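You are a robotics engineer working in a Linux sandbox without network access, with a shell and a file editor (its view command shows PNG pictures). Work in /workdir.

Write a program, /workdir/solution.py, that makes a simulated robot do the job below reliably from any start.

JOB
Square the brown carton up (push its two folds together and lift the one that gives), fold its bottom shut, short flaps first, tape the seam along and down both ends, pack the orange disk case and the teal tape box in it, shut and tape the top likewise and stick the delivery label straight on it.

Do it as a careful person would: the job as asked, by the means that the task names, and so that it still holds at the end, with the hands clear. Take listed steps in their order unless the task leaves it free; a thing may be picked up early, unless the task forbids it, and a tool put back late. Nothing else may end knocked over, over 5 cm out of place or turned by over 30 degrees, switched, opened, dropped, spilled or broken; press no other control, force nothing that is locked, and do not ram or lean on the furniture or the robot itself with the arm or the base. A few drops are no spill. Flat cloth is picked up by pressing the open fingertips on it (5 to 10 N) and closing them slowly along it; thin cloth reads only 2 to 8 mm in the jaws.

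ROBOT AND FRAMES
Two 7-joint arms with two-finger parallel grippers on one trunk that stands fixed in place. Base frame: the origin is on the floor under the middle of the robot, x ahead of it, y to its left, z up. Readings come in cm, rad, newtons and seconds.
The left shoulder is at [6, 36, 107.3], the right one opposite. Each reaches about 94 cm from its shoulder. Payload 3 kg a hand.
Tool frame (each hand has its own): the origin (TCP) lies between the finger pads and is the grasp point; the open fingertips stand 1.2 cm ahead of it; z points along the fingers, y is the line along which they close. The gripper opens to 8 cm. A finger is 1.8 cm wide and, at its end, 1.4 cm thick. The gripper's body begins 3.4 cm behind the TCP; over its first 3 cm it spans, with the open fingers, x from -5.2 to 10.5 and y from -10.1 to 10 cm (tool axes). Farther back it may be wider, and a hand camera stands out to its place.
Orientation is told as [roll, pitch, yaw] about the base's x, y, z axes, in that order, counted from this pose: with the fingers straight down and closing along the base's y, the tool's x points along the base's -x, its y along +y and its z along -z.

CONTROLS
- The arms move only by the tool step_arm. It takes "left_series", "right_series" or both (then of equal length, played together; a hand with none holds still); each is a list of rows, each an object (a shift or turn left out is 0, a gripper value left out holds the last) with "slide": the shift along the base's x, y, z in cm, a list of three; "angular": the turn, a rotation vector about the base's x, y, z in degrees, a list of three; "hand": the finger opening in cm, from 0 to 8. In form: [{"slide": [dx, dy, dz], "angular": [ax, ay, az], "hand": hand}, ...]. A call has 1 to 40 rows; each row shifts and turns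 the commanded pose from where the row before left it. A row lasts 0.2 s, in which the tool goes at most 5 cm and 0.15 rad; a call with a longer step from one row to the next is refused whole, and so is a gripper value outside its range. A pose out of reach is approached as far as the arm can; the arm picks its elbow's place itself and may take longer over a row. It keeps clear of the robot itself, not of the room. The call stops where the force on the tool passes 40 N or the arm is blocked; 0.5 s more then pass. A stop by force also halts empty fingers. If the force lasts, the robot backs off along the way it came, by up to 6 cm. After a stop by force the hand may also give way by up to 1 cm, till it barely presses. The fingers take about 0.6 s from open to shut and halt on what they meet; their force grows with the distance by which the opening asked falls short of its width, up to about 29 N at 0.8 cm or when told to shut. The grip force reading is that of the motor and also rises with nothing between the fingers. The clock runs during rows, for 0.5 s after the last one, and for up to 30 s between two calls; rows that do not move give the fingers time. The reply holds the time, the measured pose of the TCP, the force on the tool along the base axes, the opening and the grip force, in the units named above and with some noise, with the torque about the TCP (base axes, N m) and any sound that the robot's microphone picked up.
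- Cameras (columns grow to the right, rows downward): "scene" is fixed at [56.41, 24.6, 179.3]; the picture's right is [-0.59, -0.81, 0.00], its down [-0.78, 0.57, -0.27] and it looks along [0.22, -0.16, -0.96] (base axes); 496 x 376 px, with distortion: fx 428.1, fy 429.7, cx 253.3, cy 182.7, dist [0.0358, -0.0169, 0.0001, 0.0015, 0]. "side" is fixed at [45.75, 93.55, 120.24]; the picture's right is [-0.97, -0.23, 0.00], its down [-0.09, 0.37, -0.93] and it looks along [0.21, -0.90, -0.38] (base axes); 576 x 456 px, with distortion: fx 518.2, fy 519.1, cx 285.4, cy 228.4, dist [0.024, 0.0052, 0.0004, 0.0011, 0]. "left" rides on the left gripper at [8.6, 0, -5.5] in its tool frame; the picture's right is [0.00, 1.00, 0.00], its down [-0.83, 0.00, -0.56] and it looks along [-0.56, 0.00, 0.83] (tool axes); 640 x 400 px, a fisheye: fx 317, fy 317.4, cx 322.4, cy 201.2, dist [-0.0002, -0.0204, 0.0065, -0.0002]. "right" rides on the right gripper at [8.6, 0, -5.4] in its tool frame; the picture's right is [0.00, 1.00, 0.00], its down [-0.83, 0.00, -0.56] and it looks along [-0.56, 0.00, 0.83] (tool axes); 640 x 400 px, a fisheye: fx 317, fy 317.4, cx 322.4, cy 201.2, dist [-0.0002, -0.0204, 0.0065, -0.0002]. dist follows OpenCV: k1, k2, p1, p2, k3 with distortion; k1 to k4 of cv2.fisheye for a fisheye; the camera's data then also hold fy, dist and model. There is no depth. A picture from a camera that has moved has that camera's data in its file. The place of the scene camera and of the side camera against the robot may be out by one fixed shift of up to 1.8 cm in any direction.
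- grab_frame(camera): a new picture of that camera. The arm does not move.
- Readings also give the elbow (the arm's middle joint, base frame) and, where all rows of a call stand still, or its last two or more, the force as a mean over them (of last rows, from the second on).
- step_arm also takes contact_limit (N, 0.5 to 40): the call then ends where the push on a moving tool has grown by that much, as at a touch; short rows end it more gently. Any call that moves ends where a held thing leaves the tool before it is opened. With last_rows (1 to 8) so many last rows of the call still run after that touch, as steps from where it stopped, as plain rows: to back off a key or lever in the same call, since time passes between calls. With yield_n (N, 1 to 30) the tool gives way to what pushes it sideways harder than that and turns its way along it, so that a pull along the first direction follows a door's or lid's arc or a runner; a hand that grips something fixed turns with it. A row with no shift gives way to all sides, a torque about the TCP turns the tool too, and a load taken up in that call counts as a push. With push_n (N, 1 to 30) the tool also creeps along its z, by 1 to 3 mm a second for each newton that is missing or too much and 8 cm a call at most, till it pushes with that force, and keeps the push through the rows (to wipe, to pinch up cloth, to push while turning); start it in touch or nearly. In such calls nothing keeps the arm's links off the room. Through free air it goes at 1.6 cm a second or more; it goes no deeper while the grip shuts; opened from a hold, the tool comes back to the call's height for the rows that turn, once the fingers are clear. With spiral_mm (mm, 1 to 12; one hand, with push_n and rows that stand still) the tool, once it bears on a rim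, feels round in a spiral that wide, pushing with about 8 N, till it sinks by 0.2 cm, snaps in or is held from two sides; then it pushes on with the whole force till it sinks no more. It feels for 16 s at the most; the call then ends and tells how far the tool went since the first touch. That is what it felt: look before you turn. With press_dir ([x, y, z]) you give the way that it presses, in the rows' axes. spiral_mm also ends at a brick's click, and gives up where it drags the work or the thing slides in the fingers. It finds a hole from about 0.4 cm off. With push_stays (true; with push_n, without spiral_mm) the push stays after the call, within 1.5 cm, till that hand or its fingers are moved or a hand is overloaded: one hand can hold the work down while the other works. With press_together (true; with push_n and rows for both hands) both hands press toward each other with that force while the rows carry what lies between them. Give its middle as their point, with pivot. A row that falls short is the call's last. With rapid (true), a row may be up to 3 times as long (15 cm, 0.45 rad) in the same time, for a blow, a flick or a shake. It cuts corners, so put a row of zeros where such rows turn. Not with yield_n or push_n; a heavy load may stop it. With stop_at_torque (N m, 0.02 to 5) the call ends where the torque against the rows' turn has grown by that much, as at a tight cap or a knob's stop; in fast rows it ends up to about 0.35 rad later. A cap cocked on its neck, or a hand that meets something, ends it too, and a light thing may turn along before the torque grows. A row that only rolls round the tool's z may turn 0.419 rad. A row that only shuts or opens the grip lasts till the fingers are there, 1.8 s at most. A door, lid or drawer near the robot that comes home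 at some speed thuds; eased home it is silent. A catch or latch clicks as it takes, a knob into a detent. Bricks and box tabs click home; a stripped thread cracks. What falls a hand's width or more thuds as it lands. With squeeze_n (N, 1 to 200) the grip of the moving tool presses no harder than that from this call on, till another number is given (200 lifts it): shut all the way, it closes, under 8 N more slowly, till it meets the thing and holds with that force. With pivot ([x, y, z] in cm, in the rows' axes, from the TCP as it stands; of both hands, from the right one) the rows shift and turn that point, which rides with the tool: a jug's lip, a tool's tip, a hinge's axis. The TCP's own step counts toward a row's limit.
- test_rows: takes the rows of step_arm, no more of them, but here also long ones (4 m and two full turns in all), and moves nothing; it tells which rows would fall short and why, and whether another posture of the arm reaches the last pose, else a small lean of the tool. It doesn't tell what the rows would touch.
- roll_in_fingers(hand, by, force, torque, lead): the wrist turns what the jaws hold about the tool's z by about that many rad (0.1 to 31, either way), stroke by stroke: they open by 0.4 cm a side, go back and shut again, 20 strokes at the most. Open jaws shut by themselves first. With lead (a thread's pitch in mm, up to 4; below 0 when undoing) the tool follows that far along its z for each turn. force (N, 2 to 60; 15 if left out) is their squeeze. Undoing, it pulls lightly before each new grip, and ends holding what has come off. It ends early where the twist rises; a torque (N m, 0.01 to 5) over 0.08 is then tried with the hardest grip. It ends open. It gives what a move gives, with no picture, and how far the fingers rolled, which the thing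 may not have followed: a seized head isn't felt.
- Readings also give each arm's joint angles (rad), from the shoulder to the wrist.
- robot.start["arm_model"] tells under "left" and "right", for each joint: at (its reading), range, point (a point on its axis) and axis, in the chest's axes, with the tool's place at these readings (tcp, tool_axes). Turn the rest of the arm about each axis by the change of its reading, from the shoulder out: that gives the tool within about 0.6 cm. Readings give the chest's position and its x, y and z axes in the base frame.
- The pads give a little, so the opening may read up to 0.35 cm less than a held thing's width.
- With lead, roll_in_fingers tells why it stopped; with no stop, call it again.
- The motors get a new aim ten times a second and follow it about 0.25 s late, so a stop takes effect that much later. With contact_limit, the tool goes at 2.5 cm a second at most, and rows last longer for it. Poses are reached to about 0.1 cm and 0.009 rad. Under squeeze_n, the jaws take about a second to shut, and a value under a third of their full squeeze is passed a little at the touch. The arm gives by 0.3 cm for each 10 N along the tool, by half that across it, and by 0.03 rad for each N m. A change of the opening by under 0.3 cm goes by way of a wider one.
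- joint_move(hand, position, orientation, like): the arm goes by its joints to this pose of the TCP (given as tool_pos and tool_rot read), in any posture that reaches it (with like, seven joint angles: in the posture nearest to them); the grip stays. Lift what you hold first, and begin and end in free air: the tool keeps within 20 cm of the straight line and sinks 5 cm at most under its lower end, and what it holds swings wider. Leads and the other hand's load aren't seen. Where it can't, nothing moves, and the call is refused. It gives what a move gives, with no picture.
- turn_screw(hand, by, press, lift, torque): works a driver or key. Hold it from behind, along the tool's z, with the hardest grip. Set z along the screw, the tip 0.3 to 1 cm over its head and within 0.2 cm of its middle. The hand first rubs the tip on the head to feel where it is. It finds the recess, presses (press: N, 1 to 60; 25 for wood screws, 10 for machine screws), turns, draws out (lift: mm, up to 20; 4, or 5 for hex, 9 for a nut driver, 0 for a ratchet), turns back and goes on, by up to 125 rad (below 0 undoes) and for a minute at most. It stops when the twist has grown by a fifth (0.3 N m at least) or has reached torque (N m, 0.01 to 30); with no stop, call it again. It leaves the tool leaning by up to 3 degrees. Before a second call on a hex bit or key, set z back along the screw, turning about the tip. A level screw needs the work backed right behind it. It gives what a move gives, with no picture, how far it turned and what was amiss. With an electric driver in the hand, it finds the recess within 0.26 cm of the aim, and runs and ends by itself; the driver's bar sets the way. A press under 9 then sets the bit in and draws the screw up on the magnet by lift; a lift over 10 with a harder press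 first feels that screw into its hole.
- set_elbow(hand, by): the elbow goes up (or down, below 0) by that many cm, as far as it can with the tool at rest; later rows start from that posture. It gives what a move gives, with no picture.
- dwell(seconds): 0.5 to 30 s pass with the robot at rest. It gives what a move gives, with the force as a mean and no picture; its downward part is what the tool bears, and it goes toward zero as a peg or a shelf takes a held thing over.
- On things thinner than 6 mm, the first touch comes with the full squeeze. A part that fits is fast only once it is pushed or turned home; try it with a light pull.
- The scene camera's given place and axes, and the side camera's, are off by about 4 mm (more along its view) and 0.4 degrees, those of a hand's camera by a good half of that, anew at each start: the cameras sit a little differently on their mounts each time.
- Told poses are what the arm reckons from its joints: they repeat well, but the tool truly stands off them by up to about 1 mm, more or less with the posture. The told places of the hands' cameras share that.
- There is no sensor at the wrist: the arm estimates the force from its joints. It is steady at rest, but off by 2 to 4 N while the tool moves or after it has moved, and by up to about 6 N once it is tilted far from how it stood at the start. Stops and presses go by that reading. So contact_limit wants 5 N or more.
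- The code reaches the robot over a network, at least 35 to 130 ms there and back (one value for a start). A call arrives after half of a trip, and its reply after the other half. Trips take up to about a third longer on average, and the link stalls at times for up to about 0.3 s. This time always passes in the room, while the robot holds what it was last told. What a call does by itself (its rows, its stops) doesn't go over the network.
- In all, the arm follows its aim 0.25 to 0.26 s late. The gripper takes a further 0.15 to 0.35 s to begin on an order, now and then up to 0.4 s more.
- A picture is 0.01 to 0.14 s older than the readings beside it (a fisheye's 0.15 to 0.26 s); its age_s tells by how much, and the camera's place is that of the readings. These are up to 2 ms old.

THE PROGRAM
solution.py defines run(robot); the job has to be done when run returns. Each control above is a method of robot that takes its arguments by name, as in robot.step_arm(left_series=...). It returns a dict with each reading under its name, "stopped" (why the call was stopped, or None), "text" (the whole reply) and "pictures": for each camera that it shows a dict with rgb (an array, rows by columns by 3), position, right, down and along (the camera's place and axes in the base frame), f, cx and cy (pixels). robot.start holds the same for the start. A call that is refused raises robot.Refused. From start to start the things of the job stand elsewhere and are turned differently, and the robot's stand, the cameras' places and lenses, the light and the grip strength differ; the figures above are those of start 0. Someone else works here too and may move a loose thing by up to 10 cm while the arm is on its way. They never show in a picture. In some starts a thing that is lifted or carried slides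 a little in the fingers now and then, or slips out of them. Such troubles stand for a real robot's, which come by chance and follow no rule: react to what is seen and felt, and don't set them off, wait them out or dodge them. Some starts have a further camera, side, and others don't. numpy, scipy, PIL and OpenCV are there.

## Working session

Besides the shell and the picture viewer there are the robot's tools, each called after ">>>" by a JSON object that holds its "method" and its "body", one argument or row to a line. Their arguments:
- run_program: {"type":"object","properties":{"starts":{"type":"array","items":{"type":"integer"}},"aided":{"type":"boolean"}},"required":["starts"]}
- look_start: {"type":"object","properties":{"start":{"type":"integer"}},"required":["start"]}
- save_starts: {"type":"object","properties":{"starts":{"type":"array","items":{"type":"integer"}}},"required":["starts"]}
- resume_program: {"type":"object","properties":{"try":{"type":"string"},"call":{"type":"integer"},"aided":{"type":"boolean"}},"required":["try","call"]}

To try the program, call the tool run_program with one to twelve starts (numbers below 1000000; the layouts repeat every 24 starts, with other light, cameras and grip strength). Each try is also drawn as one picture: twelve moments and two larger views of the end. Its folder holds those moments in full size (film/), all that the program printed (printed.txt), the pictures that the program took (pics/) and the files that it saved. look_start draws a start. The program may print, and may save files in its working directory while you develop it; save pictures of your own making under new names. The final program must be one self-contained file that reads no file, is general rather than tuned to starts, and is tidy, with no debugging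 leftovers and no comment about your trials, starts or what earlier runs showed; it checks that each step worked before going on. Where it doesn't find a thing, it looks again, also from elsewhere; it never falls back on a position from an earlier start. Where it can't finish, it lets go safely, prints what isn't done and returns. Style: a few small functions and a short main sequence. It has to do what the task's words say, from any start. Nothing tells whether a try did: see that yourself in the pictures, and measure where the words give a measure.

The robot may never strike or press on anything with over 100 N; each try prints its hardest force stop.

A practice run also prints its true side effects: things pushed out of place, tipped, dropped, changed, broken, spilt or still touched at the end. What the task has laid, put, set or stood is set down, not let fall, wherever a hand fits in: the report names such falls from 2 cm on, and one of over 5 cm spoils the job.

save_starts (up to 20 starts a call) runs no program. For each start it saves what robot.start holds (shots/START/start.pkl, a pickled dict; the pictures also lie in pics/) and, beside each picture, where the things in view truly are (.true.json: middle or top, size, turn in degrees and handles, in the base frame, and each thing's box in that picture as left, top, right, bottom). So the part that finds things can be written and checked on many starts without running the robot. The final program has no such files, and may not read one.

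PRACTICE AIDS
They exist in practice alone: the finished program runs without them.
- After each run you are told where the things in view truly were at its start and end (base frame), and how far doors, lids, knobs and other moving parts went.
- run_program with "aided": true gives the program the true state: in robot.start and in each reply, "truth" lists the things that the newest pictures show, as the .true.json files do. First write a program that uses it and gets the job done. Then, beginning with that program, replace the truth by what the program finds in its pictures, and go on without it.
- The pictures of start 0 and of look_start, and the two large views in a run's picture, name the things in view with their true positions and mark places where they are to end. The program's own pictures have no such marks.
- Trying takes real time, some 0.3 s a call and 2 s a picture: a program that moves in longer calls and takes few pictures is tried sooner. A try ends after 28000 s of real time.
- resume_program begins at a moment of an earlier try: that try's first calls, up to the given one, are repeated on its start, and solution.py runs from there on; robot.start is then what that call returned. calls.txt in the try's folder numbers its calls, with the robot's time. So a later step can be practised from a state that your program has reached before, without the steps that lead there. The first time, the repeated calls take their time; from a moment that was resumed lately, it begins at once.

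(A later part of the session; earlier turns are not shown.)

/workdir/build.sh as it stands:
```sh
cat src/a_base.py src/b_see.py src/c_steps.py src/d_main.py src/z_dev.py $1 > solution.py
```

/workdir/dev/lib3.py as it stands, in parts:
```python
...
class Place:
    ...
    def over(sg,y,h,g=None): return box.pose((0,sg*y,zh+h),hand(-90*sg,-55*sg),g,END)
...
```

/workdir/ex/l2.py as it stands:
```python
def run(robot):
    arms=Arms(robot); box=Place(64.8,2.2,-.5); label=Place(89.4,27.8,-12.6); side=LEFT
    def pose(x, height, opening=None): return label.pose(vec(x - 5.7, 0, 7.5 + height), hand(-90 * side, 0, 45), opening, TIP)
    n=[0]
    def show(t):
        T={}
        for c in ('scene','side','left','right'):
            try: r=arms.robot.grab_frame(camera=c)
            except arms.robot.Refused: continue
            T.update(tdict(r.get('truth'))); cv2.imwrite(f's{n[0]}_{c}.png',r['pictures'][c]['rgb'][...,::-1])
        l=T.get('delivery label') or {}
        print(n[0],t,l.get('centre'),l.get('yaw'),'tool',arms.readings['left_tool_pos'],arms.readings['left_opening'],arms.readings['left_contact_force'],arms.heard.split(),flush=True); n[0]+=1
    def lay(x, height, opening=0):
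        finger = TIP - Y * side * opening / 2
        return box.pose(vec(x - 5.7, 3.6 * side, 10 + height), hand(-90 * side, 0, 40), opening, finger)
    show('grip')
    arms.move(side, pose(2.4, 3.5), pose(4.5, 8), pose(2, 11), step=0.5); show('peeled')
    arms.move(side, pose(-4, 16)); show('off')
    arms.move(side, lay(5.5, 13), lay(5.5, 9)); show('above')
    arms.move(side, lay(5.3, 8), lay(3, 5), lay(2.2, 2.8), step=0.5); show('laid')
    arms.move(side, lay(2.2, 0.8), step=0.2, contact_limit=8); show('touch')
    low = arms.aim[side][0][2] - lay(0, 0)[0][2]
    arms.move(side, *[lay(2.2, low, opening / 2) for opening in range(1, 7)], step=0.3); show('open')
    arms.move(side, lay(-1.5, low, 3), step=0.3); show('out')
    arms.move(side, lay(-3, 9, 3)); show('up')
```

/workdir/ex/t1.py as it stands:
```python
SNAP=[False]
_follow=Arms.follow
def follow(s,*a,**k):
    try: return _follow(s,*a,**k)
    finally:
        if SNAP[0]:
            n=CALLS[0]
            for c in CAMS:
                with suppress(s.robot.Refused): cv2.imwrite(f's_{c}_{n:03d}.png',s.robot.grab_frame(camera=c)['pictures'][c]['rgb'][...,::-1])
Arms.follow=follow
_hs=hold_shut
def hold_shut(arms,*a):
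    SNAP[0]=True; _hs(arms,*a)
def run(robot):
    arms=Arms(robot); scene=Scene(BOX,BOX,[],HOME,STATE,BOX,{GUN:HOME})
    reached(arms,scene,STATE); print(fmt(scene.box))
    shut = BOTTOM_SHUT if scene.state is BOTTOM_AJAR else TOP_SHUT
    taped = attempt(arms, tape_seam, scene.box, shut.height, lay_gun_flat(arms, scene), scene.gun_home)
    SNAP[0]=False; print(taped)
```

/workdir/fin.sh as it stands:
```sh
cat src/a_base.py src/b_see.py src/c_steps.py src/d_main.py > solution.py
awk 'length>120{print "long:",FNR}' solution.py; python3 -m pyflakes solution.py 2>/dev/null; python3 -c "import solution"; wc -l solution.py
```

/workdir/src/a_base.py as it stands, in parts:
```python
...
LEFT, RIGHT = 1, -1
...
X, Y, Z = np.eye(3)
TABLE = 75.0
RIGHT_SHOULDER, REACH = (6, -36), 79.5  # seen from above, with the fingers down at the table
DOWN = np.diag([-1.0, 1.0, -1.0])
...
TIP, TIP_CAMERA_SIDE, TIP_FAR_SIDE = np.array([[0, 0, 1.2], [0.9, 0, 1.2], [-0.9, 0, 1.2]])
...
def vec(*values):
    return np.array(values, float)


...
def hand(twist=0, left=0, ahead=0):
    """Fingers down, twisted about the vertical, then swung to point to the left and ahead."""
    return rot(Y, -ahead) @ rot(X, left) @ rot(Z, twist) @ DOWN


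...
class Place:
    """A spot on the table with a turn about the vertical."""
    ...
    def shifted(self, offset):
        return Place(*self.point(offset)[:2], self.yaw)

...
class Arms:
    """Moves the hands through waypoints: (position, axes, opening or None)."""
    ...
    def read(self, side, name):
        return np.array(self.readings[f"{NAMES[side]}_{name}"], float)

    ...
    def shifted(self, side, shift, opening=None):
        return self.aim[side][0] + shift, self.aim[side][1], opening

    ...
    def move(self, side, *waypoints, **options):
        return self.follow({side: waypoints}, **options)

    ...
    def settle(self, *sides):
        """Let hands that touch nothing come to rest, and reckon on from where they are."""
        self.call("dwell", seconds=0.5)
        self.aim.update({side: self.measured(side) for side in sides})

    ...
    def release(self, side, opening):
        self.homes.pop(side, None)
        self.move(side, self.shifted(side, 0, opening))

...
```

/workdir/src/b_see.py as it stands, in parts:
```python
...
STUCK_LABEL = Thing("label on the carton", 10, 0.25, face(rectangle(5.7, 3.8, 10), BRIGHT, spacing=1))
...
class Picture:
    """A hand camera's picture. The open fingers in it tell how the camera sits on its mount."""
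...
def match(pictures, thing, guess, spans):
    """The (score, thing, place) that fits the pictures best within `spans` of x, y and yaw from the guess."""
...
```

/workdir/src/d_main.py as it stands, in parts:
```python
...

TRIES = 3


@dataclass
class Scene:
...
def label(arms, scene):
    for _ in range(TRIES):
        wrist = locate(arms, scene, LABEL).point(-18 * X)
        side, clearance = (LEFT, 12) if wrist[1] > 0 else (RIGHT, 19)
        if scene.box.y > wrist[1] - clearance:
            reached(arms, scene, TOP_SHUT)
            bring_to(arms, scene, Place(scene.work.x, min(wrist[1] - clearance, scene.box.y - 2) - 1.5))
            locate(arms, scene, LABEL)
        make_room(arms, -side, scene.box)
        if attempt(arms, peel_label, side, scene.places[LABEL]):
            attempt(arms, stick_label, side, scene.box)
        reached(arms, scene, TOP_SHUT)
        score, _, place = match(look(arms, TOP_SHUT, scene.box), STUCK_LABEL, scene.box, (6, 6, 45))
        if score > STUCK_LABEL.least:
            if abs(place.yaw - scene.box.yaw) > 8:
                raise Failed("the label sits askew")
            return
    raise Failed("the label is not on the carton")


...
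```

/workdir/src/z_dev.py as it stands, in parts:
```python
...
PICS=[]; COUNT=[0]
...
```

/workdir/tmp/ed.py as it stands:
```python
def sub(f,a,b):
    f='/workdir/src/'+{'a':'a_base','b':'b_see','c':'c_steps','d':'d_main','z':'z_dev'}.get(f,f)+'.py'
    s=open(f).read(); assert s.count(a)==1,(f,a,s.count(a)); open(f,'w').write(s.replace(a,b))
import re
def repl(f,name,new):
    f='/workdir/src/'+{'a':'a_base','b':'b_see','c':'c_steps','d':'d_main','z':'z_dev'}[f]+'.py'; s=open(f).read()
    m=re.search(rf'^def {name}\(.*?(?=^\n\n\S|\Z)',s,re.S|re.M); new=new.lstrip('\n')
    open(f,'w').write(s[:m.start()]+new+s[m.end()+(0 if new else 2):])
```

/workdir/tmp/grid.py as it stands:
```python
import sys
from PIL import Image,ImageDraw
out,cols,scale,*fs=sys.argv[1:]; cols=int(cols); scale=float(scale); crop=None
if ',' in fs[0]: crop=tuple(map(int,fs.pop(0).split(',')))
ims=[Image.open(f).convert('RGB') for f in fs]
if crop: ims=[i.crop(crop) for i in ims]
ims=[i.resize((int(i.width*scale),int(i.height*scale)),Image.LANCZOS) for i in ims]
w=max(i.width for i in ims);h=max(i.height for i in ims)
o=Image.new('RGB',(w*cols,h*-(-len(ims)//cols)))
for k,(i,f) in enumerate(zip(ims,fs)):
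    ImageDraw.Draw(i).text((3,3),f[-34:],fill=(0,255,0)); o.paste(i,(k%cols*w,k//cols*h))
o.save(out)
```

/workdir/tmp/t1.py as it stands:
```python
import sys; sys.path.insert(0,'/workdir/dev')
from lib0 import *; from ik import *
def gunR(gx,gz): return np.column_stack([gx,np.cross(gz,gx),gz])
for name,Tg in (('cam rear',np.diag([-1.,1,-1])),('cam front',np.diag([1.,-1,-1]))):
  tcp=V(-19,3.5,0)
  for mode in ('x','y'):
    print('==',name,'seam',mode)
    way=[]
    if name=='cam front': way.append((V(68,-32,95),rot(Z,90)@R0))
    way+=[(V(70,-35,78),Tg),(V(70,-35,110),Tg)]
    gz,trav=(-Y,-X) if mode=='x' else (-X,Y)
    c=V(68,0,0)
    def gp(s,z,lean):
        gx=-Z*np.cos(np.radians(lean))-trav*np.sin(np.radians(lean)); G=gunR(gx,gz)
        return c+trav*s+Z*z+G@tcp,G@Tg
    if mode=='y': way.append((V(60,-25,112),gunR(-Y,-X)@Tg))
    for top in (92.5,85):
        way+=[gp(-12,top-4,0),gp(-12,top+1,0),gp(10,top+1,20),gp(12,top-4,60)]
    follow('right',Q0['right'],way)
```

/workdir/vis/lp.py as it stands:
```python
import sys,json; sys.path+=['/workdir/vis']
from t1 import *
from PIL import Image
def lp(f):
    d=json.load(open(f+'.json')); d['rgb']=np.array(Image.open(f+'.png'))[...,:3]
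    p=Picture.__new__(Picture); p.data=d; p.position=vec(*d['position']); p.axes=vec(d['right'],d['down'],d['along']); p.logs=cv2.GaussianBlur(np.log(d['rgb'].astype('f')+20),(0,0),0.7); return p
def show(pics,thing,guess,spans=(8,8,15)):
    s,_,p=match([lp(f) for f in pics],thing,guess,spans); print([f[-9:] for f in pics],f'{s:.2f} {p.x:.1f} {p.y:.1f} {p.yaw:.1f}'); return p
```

>>> {"method": "resume_program", "body": {
  "try": "091_start120",
  "call": 353,
  "aided": true
}}

```text
start 120: the program ran to its end; ended at 871 s after 44 calls; force stops 0; side effects: none; picture: runs/092_start120/film.png
truly, at the start (base frame, cm): brown carton middle [73.2, 9.9, 75.2], turned -125.0 degrees; orange disk case middle [58.1, 30.1, 76.7], turned 95.0 degrees; brown carton inside top [69.7, 12.3, 82.8], turned -125.0 degrees; teal tape box middle [72.7, 38.5, 76.2], turned -149.0 degrees; delivery label middle [89.5, 28.2, 82.5], turned -103.0 degrees; brown carton right bottom flap middle [56.1, -0.2, 75.4], turned to -0.0 degrees (shut 90.0, open 0.0); brown carton back bottom flap middle [57.5, 2.5, 76.1], turned to 0.0 degrees (shut 90.0, open 0.0); brown carton back wall middle [64.6, -2.4, 76.1], turned to 178.0 degrees (shut 90.0, open 0.0); brown carton back top flap middle [71.7, -7.4, 76.1], turned to 0.0 degrees (shut 90.0, open 0.0); brown carton front bottom flap middle [66.1, 14.8, 75.2], turned to 0.0 degrees (shut 90.0, open 0.0); brown carton left bottom flap middle [68.1, 17.1, 75.8], turned to 0.0 degrees (shut 90.0, open 0.0); brown carton left wall middle [74.9, 12.4, 75.8], turned to 2.0 degrees (shut 90.0, open 0.0); brown carton front top flap middle [80.3, 5.0, 75.2], turned to 0.0 degrees (shut 90.0, open 0.0); brown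 carton left top flap middle [81.7, 7.6, 75.8], turned to 0.0 degrees (shut 90.0, open 0.0); red tape gun middle [80.2, -25.8, 77.9], turned 7.0 degrees
truly, at the end (base frame, cm): brown carton middle [65.5, -5.1, 80.0], turned 180.0 degrees; delivery label middle [64.9, 5.9, 85.0], turned -90.0 degrees; brown carton right top flap middle [58.3, 2.8, 83.9], turned to 97.5 degrees (shut 90.0, open 0.0); brown carton back top flap middle [64.9, 6.5, 84.8], turned to 90.4 degrees (shut 90.0, open 0.0); brown carton front top flap middle [65.5, -1.3, 84.8], turned to 90.5 degrees (shut 90.0, open 0.0); brown carton right wall middle [54.5, 2.6, 80.0], turned to 87.4 degrees (shut 90.0, open 0.0); brown carton back wall middle [64.9, 10.3, 80.0], turned to 92.6 degrees (shut 90.0, open 0.0); brown carton left top flap middle [72.1, 2.4, 83.8], turned to 99.0 degrees (shut 90.0, open 0.0); brown carton left wall middle [75.8, 2.6, 80.0], turned to 87.4 degrees (shut 90.0, open 0.0); red tape gun middle [80.1, -25.9, 77.9], turned 7.0 degrees
truly, parts that move: brown carton right bottom flap turns from 90 (shut) to 0 (open) degrees: -0 at the start, -0 to 165.5 on the way, 94.3 at the end; brown carton back bottom flap turns from 90 (shut) to 0 (open) degrees: 0 at the start, 0 to 90.5 on the way, 90 at the end; brown carton back wall turns from 90 (shut) to 0 (open) degrees: 178 at the start, 45 to 178 on the way, 92.6 at the end; brown carton back top flap turns from 90 (shut) to 0 (open) degrees: 0 at the start, -99.1 to 90.5 on the way, 90.4 at the end; brown carton front bottom flap turns from 90 (shut) to 0 (open) degrees: 0 at the start, -2 to 90.5 on the way, 90 at the end; brown carton left bottom flap turns from 90 (shut) to 0 (open) degrees: 0 at the start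, 0 to 162.9 on the way, 89.9 at the end; brown carton left wall turns from 90 (shut) to 0 (open) degrees: 2 at the start, 2 to 135 on the way, 87.4 at the end; brown carton front top flap turns from 90 (shut) to 0 (open) degrees: 0 at the start, -98.1 to 90.5 on the way, 90.5 at the end
0 grip [90.0, 28.1, 83.9] -103.0 tool [85.04, 29.0, 85.23] 0.03 [-1.7, 0.4, -2.0] []
1 peeled [88.3, 28.2, 90.0] -102.0 tool [84.93, 28.75, 94.34] 0.03 [0.4, 0.8, -0.8] []
2 off [82.4, 29.5, 94.9] -102.0 tool [79.11, 30.01, 99.28] 0.03 [1.6, -0.2, -2.0] []
3 above [66.9, 5.9, 90.3] -90.0 tool [63.81, 5.69, 94.94] 0.03 [0.9, 0.5, -1.1] []
4 laid [65.4, 5.9, 86.9] -90.0 tool [60.52, 5.77, 88.73] 0.03 [0.1, -0.4, -0.7] []
5 touch [65.5, 5.8, 86.4] -90.0 tool [60.48, 5.75, 87.75] 0.03 [-0.1, 1.3, 0.0] []
6 open [65.6, 5.9, 86.4] -90.0 tool [61.71, 5.8, 88.67] 2.96 [0.1, -0.2, -1.0] []
7 out [64.9, 5.9, 85.0] -90.0 tool [58.14, 5.84, 88.72] 2.96 [0.7, 0.6, -0.8] []
8 up [64.9, 5.9, 85.0] -90.0 tool [56.64, 5.78, 95.84] 2.96 [1.4, 0.2, -0.2] []
```

```bash
cd /workdir; cat runs/092_start120/moves.txt | cut -c1-260; for s in 120 121 122 123 124 125 126 127 128 129 130 131; do python3 - <<EOF
L=[l.split() for l in open('runs/091_start$s/calls.txt') if l[0].isdigit()]
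i=[k for k,l in enumerate(L) if l[3]=='set_elbow'][0]
print($s,[round(float(L[k][1])-float(L[k-1][1]),1) for k in range(i+6,i+17)])
EOF
done; ls runs/092_start120; cd runs/092_start120; python3 ../../tmp/grid.py ../../tmp/o.png 3 0.8 s{4,5,6,7}_right.png s{4,5,6,7,8}_left.png
```

```text
#1 run:1196 t851.0 | l p[84.93 28.75 94.34] F[0.4 0.8 -0.8] o0.03 g34 | r p[51.9 -29.93 108.79] F[-2.2 -1.6 0.4] o8.0 g0  
#2 run:1197 t852.5 | l p[79.11 30.01 99.28] F[1.6 -0.2 -2.0] o0.03 g34 | r p[51.92 -29.94 108.78] F[-2.6 -0.2 0.0] o8.0 g0  
#3 run:1198 t855.4 | l p[63.81 5.69 94.94] F[0.9 0.5 -1.1] o0.03 g34 | r p[51.86 -29.95 108.8] F[-1.1 0.2 0.0] o8.0 g0  
#4 run:1199 t859.6 | l p[60.52 5.77 88.73] F[0.1 -0.4 -0.7] o0.03 g34 | r p[51.89 -29.93 108.8] F[-0.5 -0.6 -0.8] o8.0 g0  
#5 run:1200 t862.4 | l p[60.48 5.75 87.75] F[-0.1 1.3 0.0] o0.03 g34 | r p[51.89 -29.93 108.8] F[-2.0 -1.5 -0.1] o8.0 g0  stopped in row 9 (left hand): the force on the tool changed by as much as was asked; the commanded pose now li
#6 run:1202 t864.9 | l p[61.71 5.8 88.67] F[0.1 -0.2 -1.0] o2.96 g0 | r p[51.89 -29.93 108.8] F[-0.9 -0.3 0.6] o8.0 g0  
#7 run:1203 t868.5 | l p[58.14 5.84 88.72] F[0.7 0.6 -0.8] o2.96 g0 | r p[51.9 -29.94 108.79] F[-2.1 -0.1 1.8] o8.0 g0  
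#8 run:1204 t870.7 | l p[56.64 5.78 95.84] F[1.4 0.2 -0.2] o2.96 g0 | r p[51.89 -29.93 108.8] F[-1.4 0.6 0.8] o8.0 g0  
120 [1.6, 5.0, 1.0, 2.4, 4.0, 2.3, 2.0, 3.2, 4.0, 1.7, 2.6]
121 [1.4, 5.0, 1.8, 2.3, 3.8, 2.2, 1.8, 3.2, 4.0, 1.8, 2.6]
122 [1.2, 4.9, 1.8, 2.3, 3.8, 2.1, 2.0, 3.1, 4.0, 1.7, 2.6]
123 [1.1, 5.0, 1.1, 1.7, 3.7, 1.9, 1.8, 3.1, 4.0, 1.7, 2.6]
124 [1.3, 5.0, 1.2, 2.0, 3.8, 2.0, 2.0, 3.4, 4.1, 1.8, 2.7]
125 [1.2, 5.1, 1.1, 2.4, 3.8, 2.1, 1.9, 3.2, 4.0, 1.8, 2.7]
126 [1.1, 5.0, 1.1, 2.6, 3.8, 2.1, 1.8, 3.1, 4.3, 1.8, 2.6]
127 [1.2, 5.0, 1.1, 2.5, 3.8, 2.5, 1.8, 3.2, 4.0, 1.7, 2.6]
128 [1.3, 5.0, 1.2, 1.9, 3.8, 1.9, 1.8, 3.2, 4.0, 1.8, 2.7]
129 [1.7, 5.1, 1.0, 2.7, 3.8, 2.2, 1.9, 3.2, 4.1, 1.8, 2.6]
130 [1.4, 5.0, 1.1, 1.8, 3.7, 2.4, 2.0, 3.2, 4.1, 1.7, 2.6]
131 [1.2, 5.0, 1.1, 2.0, 3.8, 2.0, 2.0, 3.2, 4.0, 1.8, 2.6]
calls.txt
film
film.png
looks.txt
moves.txt
pics
printed.txt
s0_left.png
s0_right.png
s0_scene.png
s0_side.png
s1_left.png
s1_right.png
s1_scene.png
s1_side.png
s2_left.png
s2_right.png
s2_scene.png
s2_side.png
s3_left.png
s3_right.png
s3_scene.png
s3_side.png
s4_left.png
s4_right.png
s4_scene.png
s4_side.png
s5_left.png
s5_right.png
s5_scene.png
s5_side.png
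s6_left.png
s6_right.png
s6_scene.png
s6_side.png
s7_left.png
s7_right.png
s7_scene.png
s7_side.png
s8_left.png
s8_right.png
s8_scene.png
s8_side.png
solution.py
texts.txt
```

View /workdir/tmp/o.png

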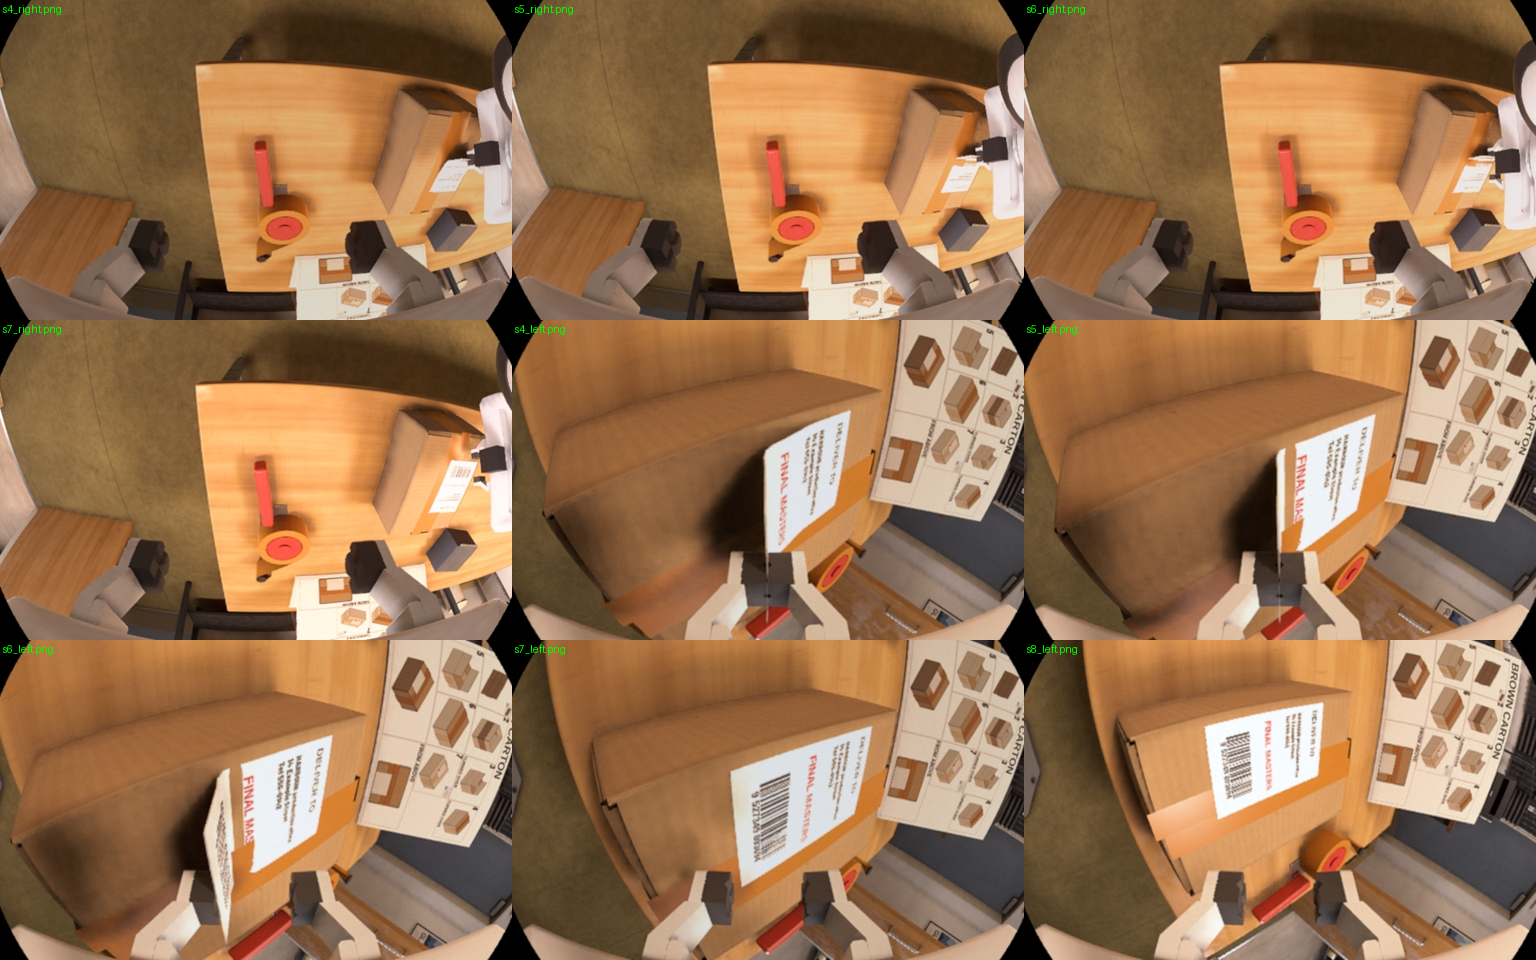

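```bash
cd /workdir; python3 - <<'EOF'
s=open('ex/l2.py').read()
head,tail=s.split("    show('grip')\n")
import re
tail=re.sub(r"; show\('(peeled|off|above|laid|touch|open)'\)","",tail)
open('ex/l3.py','w').write(head+tail)
EOF
sh build.sh ex/l3.py
```

```text
(no output)
```

>>> {"method": "resume_program", "body": {
  "try": "091_start120",
  "call": 353,
  "aided": true
}}

```text
start 120: the program ran to its end; ended at 868 s after 16 calls; force stops 0; side effects: none; picture: runs/093_start120/film.png
truly, at the start (base frame, cm): brown carton middle [73.2, 9.9, 75.2], turned -125.0 degrees; orange disk case middle [58.1, 30.1, 76.7], turned 95.0 degrees; brown carton inside top [69.7, 12.3, 82.8], turned -125.0 degrees; teal tape box middle [72.7, 38.5, 76.2], turned -149.0 degrees; delivery label middle [89.5, 28.2, 82.5], turned -103.0 degrees; brown carton right bottom flap middle [56.1, -0.2, 75.4], turned to -0.0 degrees (shut 90.0, open 0.0); brown carton back bottom flap middle [57.5, 2.5, 76.1], turned to 0.0 degrees (shut 90.0, open 0.0); brown carton back wall middle [64.6, -2.4, 76.1], turned to 178.0 degrees (shut 90.0, open 0.0); brown carton back top flap middle [71.7, -7.4, 76.1], turned to 0.0 degrees (shut 90.0, open 0.0); brown carton front bottom flap middle [66.1, 14.8, 75.2], turned to 0.0 degrees (shut 90.0, open 0.0); brown carton left bottom flap middle [68.1, 17.1, 75.8], turned to 0.0 degrees (shut 90.0, open 0.0); brown carton left wall middle [74.9, 12.4, 75.8], turned to 2.0 degrees (shut 90.0, open 0.0); brown carton front top flap middle [80.3, 5.0, 75.2], turned to 0.0 degrees (shut 90.0, open 0.0); brown carton left top flap middle [81.7, 7.6, 75.8], turned to 0.0 degrees (shut 90.0, open 0.0); red tape gun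 middle [80.2, -25.8, 77.9], turned 7.0 degrees
truly, at the end (base frame, cm): brown carton middle [65.1, -5.0, 80.0], turned -180.0 degrees; delivery label middle [64.6, 6.0, 85.0], turned -90.0 degrees; brown carton right top flap middle [57.9, 2.8, 83.9], turned to 97.5 degrees (shut 90.0, open 0.0); brown carton back top flap middle [64.4, 6.5, 84.8], turned to 90.4 degrees (shut 90.0, open 0.0); brown carton front top flap middle [65.1, -1.2, 84.8], turned to 90.5 degrees (shut 90.0, open 0.0); brown carton right wall middle [54.1, 2.7, 80.0], turned to 87.4 degrees (shut 90.0, open 0.0); brown carton back wall middle [64.4, 10.4, 80.0], turned to 92.6 degrees (shut 90.0, open 0.0); brown carton left top flap middle [71.7, 2.5, 83.8], turned to 99.0 degrees (shut 90.0, open 0.0); brown carton left wall middle [75.5, 2.7, 80.0], turned to 87.4 degrees (shut 90.0, open 0.0); red tape gun middle [80.1, -25.9, 77.9], turned 7.0 degrees
truly, parts that move: brown carton right bottom flap turns from 90 (shut) to 0 (open) degrees: -0 at the start, -0 to -0 on the way, -0 at the end; brown carton back bottom flap turns from 90 (shut) to 0 (open) degrees: 0 at the start, 0 to 90 on the way, 90 at the end; brown carton back wall turns from 90 (shut) to 0 (open) degrees: 178 at the start, 92.6 to 178 on the way, 92.6 at the end; brown carton back top flap turns from 90 (shut) to 0 (open) degrees: 0 at the start, 0 to 90.5 on the way, 90.4 at the end; brown carton front bottom flap turns from 90 (shut) to 0 (open) degrees: 0 at the start, 0 to 0 on the way, 0 at the end; brown carton left bottom flap turns from 90 (shut) to 0 (open) degrees: 0 at the start, 0 to 0 on the way, 0 at the end; brown carton left wall turns from 90 (shut) to 0 (open) degrees: 2 at the start,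 2 to 87.4 on the way, 87.4 at the end; brown carton front top flap turns from 90 (shut) to 0 (open) degrees: 0 at the start, 0 to 90.5 on the way, 90.5 at the end
0 out [64.6, 6.0, 85.0] -90.0 tool [58.08, 5.84, 88.69] 2.99 [0.9, -0.6, -0.9] []
1 up [64.6, 6.0, 85.0] -90.0 tool [56.61, 5.79, 95.71] 2.99 [0.0, -0.3, -0.8] []
```

```bash
cd /workdir/vis; ls ../runs/092_start120/pics | grep left.png | tr '\n' ' '; python3 -c "
from lp import *
import glob
for f in sorted(glob.glob('/workdir/runs/092_start120/pics/*_left.png')):
    show([f[:-4]], STUCK_LABEL, Place(64.8,2.2,-.5).shifted(Y*3.6), (2,2,10))
"
```

```text
403_left.png 408_left.png 413_left.png 418_left.png 423_left.png 428_left.png 433_left.png 438_left.png 443_left.png ['/403_left'] 0.07 66.9 6.1 -20.8
['/408_left'] 0.04 69.3 1.9 -22.9
['/413_left'] 0.19 69.3 6.5 4.1
['/418_left'] 0.18 60.4 8.0 -5.7
['/423_left'] 0.27 64.2 5.6 -0.5
['/428_left'] 0.50 68.3 6.0 2.6
['/433_left'] 0.38 67.6 5.9 -5.1
['/438_left'] 0.63 64.8 5.9 -0.0
['/443_left'] 0.60 64.7 5.9 -0.5
```

```bash
cd /workdir/tmp; cat > e1.py <<'EOF'
from ed import *
repl('c','stick_label','''
def lay_label(arms, side, box):
    """Lay the label along one long flap and slip the finger out from under it; tell whether it stayed there."""
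    def pose(x, height, opening=0):
        finger = TIP - Y * side * opening / 2
        return box.pose(vec(x - 5.7, 3.6 * side, 10 + height), hand(-90 * side, 0, 40), opening, finger)

    arms.move(side, pose(5.5, 13), pose(5.5, 9))
    arms.move(side, pose(5.3, 8), pose(3, 5), pose(2.2, 2.8), step=0.5)
    arms.move(side, pose(2.2, 0.8), step=0.2, contact_limit=8)
    low = arms.aim[side][0][2] - pose(0, 0)[0][2]
    arms.move(side, *[pose(2.2, low, opening / 2) for opening in range(1, 7)], step=0.3)
    arms.move(side, pose(-1.5, low, 3), step=0.3)
    arms.move(side, pose(-3, 9, 3))
    arms.settle(side)
    score, _, _ = match([Picture(arms, side)], STUCK_LABEL, box.shifted(3.6 * side * Y), (2, 2, 10))
    return score > 1.3 * STUCK_LABEL.least


def stick_label(arms, side, box):
    """Lay the label on, anew if it clings to the finger, and press it down all over."""
    def pose(x, height, opening):
        return box.pose(vec(x, 3.6 * side, 10 + height), hand(), opening, TIP)

    for _ in range(TRIES):
        if lay_label(arms, side, box):
            break
    arms.move(side, pose(0, 8, 4))
    for opening in (4, 1):
        for x in np.linspace(4.7, -4.7, 6):
            arms.move(side, pose(x, 1, opening), pose(x, 0.5, opening), step=2)
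            arms.move(side, *[pose(x, -0.35, opening)] * 3, pose(x, 1, opening), step=0.3)
    arms.release(side, 8)
    arms.move(side, pose(0, 15, 8))
''')
sub('d','''TRIES = 3


''','''''')
sub('a','''TABLE = 75.0
''','''TRIES = 3
TABLE = 75.0
''')
EOF
python3 e1.py; cd ..; head -12 src/d_main.py; cat > ex/l4.py <<'EOF'
def run(robot):
    arms=Arms(robot); box=Place(64.8,2.2,-.5); label=Place(89.4,27.8,-12.6); side=LEFT
    def pose(x, height, opening=None): return label.pose(vec(x - 5.7, 0, 7.5 + height), hand(-90 * side, 0, 45), opening, TIP)
    def lay(x, height, opening=0):
        finger = TIP - Y * side * opening / 2
        return box.pose(vec(x - 5.7, 3.6 * side, 10 + height), hand(-90 * side, 0, 40), opening, finger)
    arms.move(side, pose(2.4, 3.5), pose(4.5, 8), pose(2, 11), step=0.5)
    arms.move(side, pose(-4, 16))
    # the label hangs on the open finger where the check is made
    arms.move(side, lay(-3,13), lay(-3, 9)); arms.move(side, lay(-3, 9, 3)); arms.settle(side)
    print('hanging', match([Picture(arms, side)], STUCK_LABEL, box.shifted(3.6 * side * Y), (2, 2, 10))[::2], PICS[0].T.get('delivery label',{}).get('centre'))
    real=lay_label
    def spy(*a):
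        r=real(*a); print('laid',r,PICS[0].T.get('delivery label',{}).get('centre')); return r
    globals()['lay_label']=spy
    stick_label(arms,side,box)
EOF
sh build.sh ex/l4.py; python3 -c "import solution"
```

```text
# ---------------------------------------------------------------- checking and trying again

@dataclass
class Scene:
    work: Place  # where the carton is folded, taped and packed
    flat_spot: Place  # where it is squared up
    item_spots: list  # where the items wait
    gun_home: Place
    state: Thing  # the carton as it was last seen
    box: Place
```

>>> {"method": "resume_program", "body": {
  "try": "091_start120",
  "call": 353,
  "aided": true
}}

```text
start 120: the program ran to its end; ended at 924 s after 41 calls; force stops 0; side effects: none; picture: runs/094_start120/film.png
truly, at the start (base frame, cm): brown carton middle [73.2, 9.9, 75.2], turned -125.0 degrees; orange disk case middle [58.1, 30.1, 76.7], turned 95.0 degrees; brown carton inside top [69.7, 12.3, 82.8], turned -125.0 degrees; teal tape box middle [72.7, 38.5, 76.2], turned -149.0 degrees; delivery label middle [89.5, 28.2, 82.5], turned -103.0 degrees; brown carton right bottom flap middle [56.1, -0.2, 75.4], turned to -0.0 degrees (shut 90.0, open 0.0); brown carton back bottom flap middle [57.5, 2.5, 76.1], turned to 0.0 degrees (shut 90.0, open 0.0); brown carton back wall middle [64.6, -2.4, 76.1], turned to 178.0 degrees (shut 90.0, open 0.0); brown carton back top flap middle [71.7, -7.4, 76.1], turned to 0.0 degrees (shut 90.0, open 0.0); brown carton front bottom flap middle [66.1, 14.8, 75.2], turned to 0.0 degrees (shut 90.0, open 0.0); brown carton left bottom flap middle [68.1, 17.1, 75.8], turned to 0.0 degrees (shut 90.0, open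 0.0); brown carton left wall middle [74.9, 12.4, 75.8], turned to 2.0 degrees (shut 90.0, open 0.0); brown carton front top flap middle [80.3, 5.0, 75.2], turned to 0.0 degrees (shut 90.0, open 0.0); brown carton left top flap middle [81.7, 7.6, 75.8], turned to 0.0 degrees (shut 90.0, open 0.0); red tape gun middle [80.2, -25.8, 77.9], turned 7.0 degrees
truly, at the end (base frame, cm): brown carton middle [65.3, -5.0, 80.0], turned 180.0 degrees; delivery label middle [64.9, 5.9, 85.0], turned -91.0 degrees; brown carton back top flap middle [64.7, 6.6, 84.8], turned to 90.4 degrees (shut 90.0, open 0.0); brown carton front top flap middle [65.3, -1.2, 84.8], turned to 90.4 degrees (shut 90.0, open 0.0); brown carton right top flap middle [58.1, 2.9, 83.9], turned to 97.5 degrees (shut 90.0, open 0.0); brown carton left top flap middle [71.9, 2.5, 83.8], turned to 99.0 degrees (shut 90.0, open 0.0); brown carton back wall middle [64.7, 10.4, 80.0], turned to 92.6 degrees (shut 90.0, open 0.0); brown carton right wall middle [54.3, 2.7, 80.0], turned to 87.4 degrees (shut 90.0, open 0.0); brown carton left wall middle [75.7, 2.7, 80.0], turned to 87.4 degrees (shut 90.0, open 0.0); brown carton back bottom flap middle [64.7, 6.5, 75.2], turned to 90.0 degrees (shut 90.0, open 0.0); label feeder middle [92.0, 27.6, 78.7], turned -103.0 degrees; red tape gun middle [80.1, -25.9, 77.9], turned 7.0 degrees
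truly, parts that move: brown carton right bottom flap turns from 90 (shut) to 0 (open) degrees: -0 at the start, -0 to -0 on the way, -0 at the end; brown carton back bottom flap turns from 90 (shut) to 0 (open) degrees: 0 at the start, 0 to 90 on the way, 90 at the end; brown carton back wall turns from 90 (shut) to 0 (open) degrees: 178 at the start, 92.6 to 178 on the way, 92.6 at the end; brown carton back top flap turns from 90 (shut) to 0 (open) degrees: 0 at the start, 0 to 90.5 on the way, 90.4 at the end; brown carton front bottom flap turns from 90 (shut) to 0 (open) degrees: 0 at the start, 0 to 0 on the way, 0 at the end; brown carton left bottom flap turns from 90 (shut) to 0 (open) degrees: 0 at the start, 0 to 0 on the way, 0 at the end; brown carton left wall turns from 90 (shut) to 0 (open) degrees: 2 at the start, 2 to 87.4 on the way, 87.4 at the end; brown carton front top flap turns from 90 (shut) to 0 (open) degrees: 0 at the start, 0 to 90.5 on the way, 90.4 at the end
hanging (np.float64(0.2671541213989258), Place(x=np.float64(66.83141552779415), y=np.float64(6.309862923031017), yaw=np.float64(-0.9546204741570705))) [58.4, 5.9, 90.2]
laid True [64.9, 5.9, 85.0]
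```

```bash
cd /workdir/tmp; python3 -c "
from ed import *
sub('c','score > 1.3 * STUCK_LABEL.least','score > 1.5 * STUCK_LABEL.least')"; cd ..; sh fin.sh; cp solution.py tmp/final_v6.py; diff tmp/final_v5.py solution.py | head -90
```

```text
1085 solution.py
15a16
> TRIES = 3
825,827c826,828
< def stick_label(arms, side, box):
<     """Lay the label along one long flap, slip the finger out from under it and press it down all over."""
<     def lay(x, height, opening=0):
---
> def lay_label(arms, side, box):
>     """Lay the label along one long flap and slip the finger out from under it; tell whether it stayed there."""
>     def pose(x, height, opening=0):
831c832,846
<     def press(x, height, opening):
---
>     arms.move(side, pose(5.5, 13), pose(5.5, 9))
>     arms.move(side, pose(5.3, 8), pose(3, 5), pose(2.2, 2.8), step=0.5)
>     arms.move(side, pose(2.2, 0.8), step=0.2, contact_limit=8)
>     low = arms.aim[side][0][2] - pose(0, 0)[0][2]
>     arms.move(side, *[pose(2.2, low, opening / 2) for opening in range(1, 7)], step=0.3)
>     arms.move(side, pose(-1.5, low, 3), step=0.3)
>     arms.move(side, pose(-3, 9, 3))
>     arms.settle(side)
>     score, _, _ = match([Picture(arms, side)], STUCK_LABEL, box.shifted(3.6 * side * Y), (2, 2, 10))
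>     return score > 1.5 * STUCK_LABEL.least
> 
> 
> def stick_label(arms, side, box):
>     """Lay the label on, anew if it clings to the finger, and press it down all over."""
>     def pose(x, height, opening):
834,840c849,852
<     arms.move(side, lay(5.5, 13), lay(5.5, 9))
<     arms.move(side, lay(5.3, 8), lay(3, 5), lay(2.2, 2.8), step=0.5)
<     arms.move(side, lay(2.2, 0.8), step=0.2, contact_limit=8)
<     low = arms.aim[side][0][2] - lay(0, 0)[0][2]
<     arms.move(side, *[lay(2.2, low, opening / 2) for opening in range(1, 7)], step=0.3)
<     arms.move(side, lay(-1.5, low, 3), step=0.3)
<     arms.move(side, lay(-3, 9, 3), press(0, 8, 4))
---
>     for _ in range(TRIES):
>         if lay_label(arms, side, box):
>             break
>     arms.move(side, pose(0, 8, 4))
843,844c855,856
<             arms.move(side, press(x, 1, opening), press(x, 0.5, opening), step=2)
<             arms.move(side, press(x, -0.35, opening), *[press(x, -0.35, opening)] * 2, press(x, 1, opening), step=0.3)
---
>             arms.move(side, pose(x, 1, opening), pose(x, 0.5, opening), step=2)
>             arms.move(side, *[pose(x, -0.35, opening)] * 3, pose(x, 1, opening), step=0.3)
846c858
<     arms.move(side, press(0, 15, 8))
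---
>     arms.move(side, pose(0, 15, 8))
850,852d861
< 
< TRIES = 3
< 
```

>>> {"method": "run_program", "body": {
  "starts": [108,109,110,111,112,113,114,115,116,117,118,119]
}}

```text
start 108: the program ran to its end; ended at 1111 s after 471 calls; force stops 0; side effects: none; picture: runs/095_start108/film.png
truly, at the start (base frame, cm): brown carton middle [64.6, -3.0, 75.2], turned -80.0 degrees; orange disk case middle [63.9, 23.9, 76.7], turned 86.0 degrees; brown carton inside top [60.5, -3.7, 82.8], turned -80.0 degrees; teal tape box middle [76.6, 22.1, 76.2], turned -175.0 degrees; delivery label middle [87.5, 20.4, 82.5], turned -106.0 degrees; brown carton back bottom flap middle [58.8, -19.3, 76.1], turned to 0.0 degrees (shut 90.0, open 0.0); brown carton right bottom flap middle [59.7, -22.1, 75.4], turned to -0.0 degrees (shut 90.0, open 0.0); brown carton back wall middle [67.3, -17.7, 76.1], turned to 178.0 degrees (shut 90.0, open 0.0); brown carton front bottom flap middle [56.1, -4.5, 75.2], turned to 0.0 degrees (shut 90.0, open 0.0); brown carton right wall middle [67.8, -20.7, 75.4], turned to 2.0 degrees (shut 90.0, open 0.0); brown carton left bottom flap middle [56.0, -1.5, 75.8], turned to 0.0 degrees (shut 90.0, open 0.0); brown carton left wall middle [64.1, 0.0, 75.8], turned to 2.0 degrees (shut 90.0, open 0.0); brown carton back top flap middle [75.8, -16.2, 76.1], turned to 0.0 degrees (shut 90.0, open 0.0); brown carton right top flap middle [75.9, -19.2, 75.4], turned to -0.0 degrees (shut 90.0, open 0.0); brown carton front top flap middle [73.1, -1.4, 75.2], turned to 0.0 degrees (shut 90.0, open 0.0); brown carton left top flap middle [72.2, 1.5, 75.8], turned to 0.0 degrees (shut 90.0, open 0.0)
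truly, at the end (base frame, cm): brown carton middle [65.6, -15.1, 80.0], turned 178.0 degrees; orange disk case middle [65.6, -6.6, 77.2], turned -3.0 degrees; brown carton inside top [65.9, -7.4, 75.8], turned 178.0 degrees; teal tape box middle [65.6, -6.5, 80.1], turned -3.0 degrees; delivery label middle [65.7, -3.8, 85.0], turned -92.0 degrees; brown carton back top flap middle [65.4, -3.6, 84.8], turned to 90.3 degrees (shut 90.0, open 0.0); brown carton front top flap middle [65.8, -11.3, 84.8], turned to 90.4 degrees (shut 90.0, open 0.0); brown carton right top flap middle [58.7, -7.0, 84.1], turned to 94.9 degrees (shut 90.0, open 0.0); brown carton back wall middle [65.5, 0.3, 80.0], turned to 92.6 degrees (shut 90.0, open 0.0); brown carton right wall middle [54.9, -7.1, 80.0], turned to 87.4 degrees (shut 90.0, open 0.0); brown carton left top flap middle [72.5, -7.8, 83.8], turned to 100.0 degrees (shut 90.0, open 0.0); brown carton right bottom flap middle [58.7, -7.0, 75.9], turned to 94.6 degrees (shut 90.0, open 0.0); brown carton back bottom flap middle [65.4, -3.6, 75.2], turned to 90.0 degrees (shut 90.0, open 0.0); brown carton front bottom flap middle [65.8, -11.3, 75.2], turned to 90.0 degrees (shut 90.0, open 0.0); brown carton left wall middle [76.2, -7.8, 80.0], turned to 87.4 degrees (shut 90.0, open 0.0); brown carton left bottom flap middle [72.4, -7.8, 75.5], turned to 89.7 degrees (shut 90.0, open 0.0)
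truly, parts that move: brown carton back bottom flap turns from 90 (shut) to 0 (open) degrees: 0 at the start, 0 to 90.5 on the way, 90 at the end; brown carton right bottom flap turns from 90 (shut) to 0 (open) degrees: -0 at the start, -0 to 165.4 on the way, 94.6 at the end; brown carton back wall turns from 90 (shut) to 0 (open) degrees: 178 at the start, 45 to 178 on the way, 92.6 at the end; brown carton front bottom flap turns from 90 (shut) to 0 (open) degrees: 0 at the start, -2 to 90.5 on the way, 90 at the end; brown carton right wall turns from 90 (shut) to 0 (open) degrees: 2 at the start, 2 to 135 on the way, 87.4 at the end; brown carton left bottom flap turns from 90 (shut) to 0 (open) degrees: 0 at the start, 0 to 162.7 on the way, 89.7 at the end; brown carton left wall turns from 90 (shut) to 0 (open) degrees: 2 at the start, 2 to 135 on the way, 87.4 at the end; brown carton back top flap turns from 90 (shut) to 0 (open) degrees: 0 at the start, -98.7 to 90.4 on the way, 90.3 at the end
tape_seam: stopped in row 16 (right hand): the held thing left the tool; the commanded pose is now the measured one

start 109: the program ran to its end; ended at 940 s after 400 calls; force stops 0; side effects: none; picture: runs/095_start109/film.png
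truly, at the start (base frame, cm): orange disk case middle [62.6, 33.7, 76.7], turned 46.0 degrees; brown carton inside top [69.9, 8.2, 82.8], turned -113.0 degrees; teal tape box middle [76.0, 24.5, 76.2], turned 152.0 degrees; delivery label middle [86.6, 30.5, 82.5], turned -96.0 degrees; brown carton right bottom flap middle [59.3, -6.9, 75.4], turned to -0.0 degrees (shut 90.0, open 0.0); brown carton back bottom flap middle [60.1, -4.0, 76.1], turned to 0.0 degrees (shut 90.0, open 0.0); brown carton right wall middle [66.9, -10.1, 75.4], turned to 2.0 degrees (shut 90.0, open 0.0); brown carton back wall middle [68.0, -7.3, 76.1], turned to 178.0 degrees (shut 90.0, open 0.0); brown carton right top flap middle [74.5, -13.3, 75.4], turned to -0.0 degrees (shut 90.0, open 0.0); brown carton left bottom flap middle [67.4, 12.5, 75.8], turned to 0.0 degrees (shut 90.0, open 0.0); brown carton back top flap middle [76.0, -10.6, 76.1], turned to 0.0 degrees (shut 90.0, open 0.0); brown carton front bottom flap middle [65.9, 9.9, 75.2], turned to 0.0 degrees (shut 90.0, open 0.0); brown carton left wall middle [75.0, 9.3, 75.8], turned to 2.0 degrees (shut 90.0, open 0.0); brown carton front top flap middle [81.8, 3.2, 75.2], turned to 0.0 degrees (shut 90.0, open 0.0); red tape gun middle [78.6, -31.3, 77.9], turned 0.0 degrees; brown carton left top flap middle [82.6, 6.1, 75.8], turned to 0.0 degrees (shut 90.0, open 0.0)
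truly, at the end (base frame, cm): brown carton middle [66.0, -9.9, 80.0], turned -180.0 degrees; orange disk case middle [65.8, -1.2, 77.2], turned 0.0 degrees; brown carton inside top [66.0, -2.3, 75.8], turned -180.0 degrees; teal tape box middle [65.6, -1.3, 80.1], turned 0.0 degrees; delivery label middle [65.5, 1.5, 85.0], turned -91.0 degrees; brown carton back top flap middle [65.3, 1.6, 84.8], turned to 90.3 degrees (shut 90.0, open 0.0); brown carton front top flap middle [66.0, -6.1, 84.8], turned to 90.5 degrees (shut 90.0, open 0.0); brown carton right top flap middle [58.8, -2.1, 84.0], turned to 95.8 degrees (shut 90.0, open 0.0); brown carton back wall middle [65.3, 5.4, 80.0], turned to 92.6 degrees (shut 90.0, open 0.0); brown carton right wall middle [55.0, -2.3, 80.0], turned to 87.4 degrees (shut 90.0, open 0.0); brown carton left top flap middle [72.6, -2.4, 83.6], turned to 102.1 degrees (shut 90.0, open 0.0); brown carton right bottom flap middle [58.8, -2.1, 75.9], turned to 95.6 degrees (shut 90.0, open 0.0); brown carton back bottom flap middle [65.3, 1.6, 75.2], turned to 90.0 degrees (shut 90.0, open 0.0); brown carton left wall middle [76.4, -2.2, 80.0], turned to 87.4 degrees (shut 90.0, open 0.0); brown carton left bottom flap middle [72.6, -2.4, 75.5], turned to 89.7 degrees (shut 90.0, open 0.0); red tape gun middle [78.9, -31.3, 77.9], turned 1.0 degrees
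truly, parts that move: brown carton right bottom flap turns from 90 (shut) to 0 (open) degrees: -0 at the start, -0 to 167.1 on the way, 95.6 at the end; brown carton back bottom flap turns from 90 (shut) to 0 (open) degrees: 0 at the start, 0 to 90.6 on the way, 90 at the end; brown carton right wall turns from 90 (shut) to 0 (open) degrees: 2 at the start, 2 to 135 on the way, 87.4 at the end; brown carton back wall turns from 90 (shut) to 0 (open) degrees: 178 at the start, 45 to 178 on the way, 92.6 at the end; brown carton right top flap turns from 90 (shut) to 0 (open) degrees: -0 at the start, -53.1 to 161.6 on the way, 95.8 at the end; brown carton left bottom flap turns from 90 (shut) to 0 (open) degrees: 0 at the start, 0 to 163.5 on the way, 89.7 at the end; brown carton back top flap turns from 90 (shut) to 0 (open) degrees: 0 at the start, -99.1 to 90.5 on the way, 90.3 at the end; brown carton front bottom flap turns from 90 (shut) to 0 (open) degrees: 0 at the start, -2 to 90.5 on the way, 90 at the end

start 110: the program ran to its end; ended at 964 s after 404 calls; force stops 0; side effects: none; picture: runs/095_start110/film.png
truly, at the start (base frame, cm): brown carton middle [70.3, -3.3, 75.2], turned -100.0 degrees; orange disk case middle [57.4, 18.0, 76.7], turned -9.0 degrees; brown carton inside top [66.2, -2.5, 82.8], turned -100.0 degrees; teal tape box middle [70.2, 26.7, 76.2], turned 119.0 degrees; delivery label middle [89.5, 17.5, 82.5], turned -90.0 degrees; brown carton back wall middle [67.7, -18.0, 76.1], turned to 178.0 degrees (shut 90.0, open 0.0); brown carton right wall middle [67.1, -21.0, 75.4], turned to 2.0 degrees (shut 90.0, open 0.0); brown carton back bottom flap middle [59.2, -16.5, 76.1], turned to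 0.0 degrees (shut 90.0, open 0.0); brown carton back top flap middle [76.2, -19.6, 76.1], turned to 0.0 degrees (shut 90.0, open 0.0); brown carton right bottom flap middle [59.0, -19.5, 75.4], turned to -0.0 degrees (shut 90.0, open 0.0); brown carton right top flap middle [75.2, -22.5, 75.4], turned to -0.0 degrees (shut 90.0, open 0.0); brown carton front bottom flap middle [61.8, -1.8, 75.2], turned to 0.0 degrees (shut 90.0, open 0.0); brown carton left wall middle [70.9, -0.3, 75.8], turned to 2.0 degrees (shut 90.0, open 0.0); brown carton front top flap middle [78.8, -4.8, 75.2], turned to 0.0 degrees (shut 90.0, open 0.0); red tape gun middle [75.4, -38.6, 77.9], turned 2.0 degrees; brown carton left bottom flap middle [62.7, 1.1, 75.8], turned to 0.0 degrees (shut 90.0, open 0.0)
truly, at the end (base frame, cm): brown carton middle [65.2, -14.9, 80.0], turned 180.0 degrees; orange disk case middle [64.8, -6.4, 77.0], turned 180.0 degrees; brown carton inside top [65.2, -7.2, 75.8], turned 180.0 degrees; teal tape box middle [64.9, -6.3, 79.9], turned -1.0 degrees; delivery label middle [64.8, -3.6, 85.0], turned -90.0 degrees; brown carton back top flap middle [64.5, -3.3, 84.8], turned to 90.4 degrees (shut 90.0, open 0.0); brown carton front top flap middle [65.2, -11.0, 84.8], turned to 90.4 degrees (shut 90.0, open 0.0); brown carton right top flap middle [58.0, -7.0, 84.0], turned to 96.5 degrees (shut 90.0, open 0.0); brown carton back wall middle [64.5, 0.5, 80.0], turned to 92.6 degrees (shut 90.0, open 0.0); brown carton right wall middle [54.2, -7.2, 80.0], turned to 87.4 degrees (shut 90.0, open 0.0); brown carton left top flap middle [71.8, -7.3, 83.8], turned to 99.2 degrees (shut 90.0, open 0.0); brown carton right bottom flap middle [58.0, -7.0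, 75.9], turned to 94.2 degrees (shut 90.0, open 0.0); brown carton back bottom flap middle [64.5, -3.3, 75.2], turned to 90.0 degrees (shut 90.0, open 0.0); brown carton front bottom flap middle [65.2, -11.0, 75.2], turned to 90.0 degrees (shut 90.0, open 0.0); brown carton left wall middle [75.5, -7.2, 80.0], turned to 87.4 degrees (shut 90.0, open 0.0); brown carton left bottom flap middle [71.7, -7.3, 75.8], turned to 93.7 degrees (shut 90.0, open 0.0)
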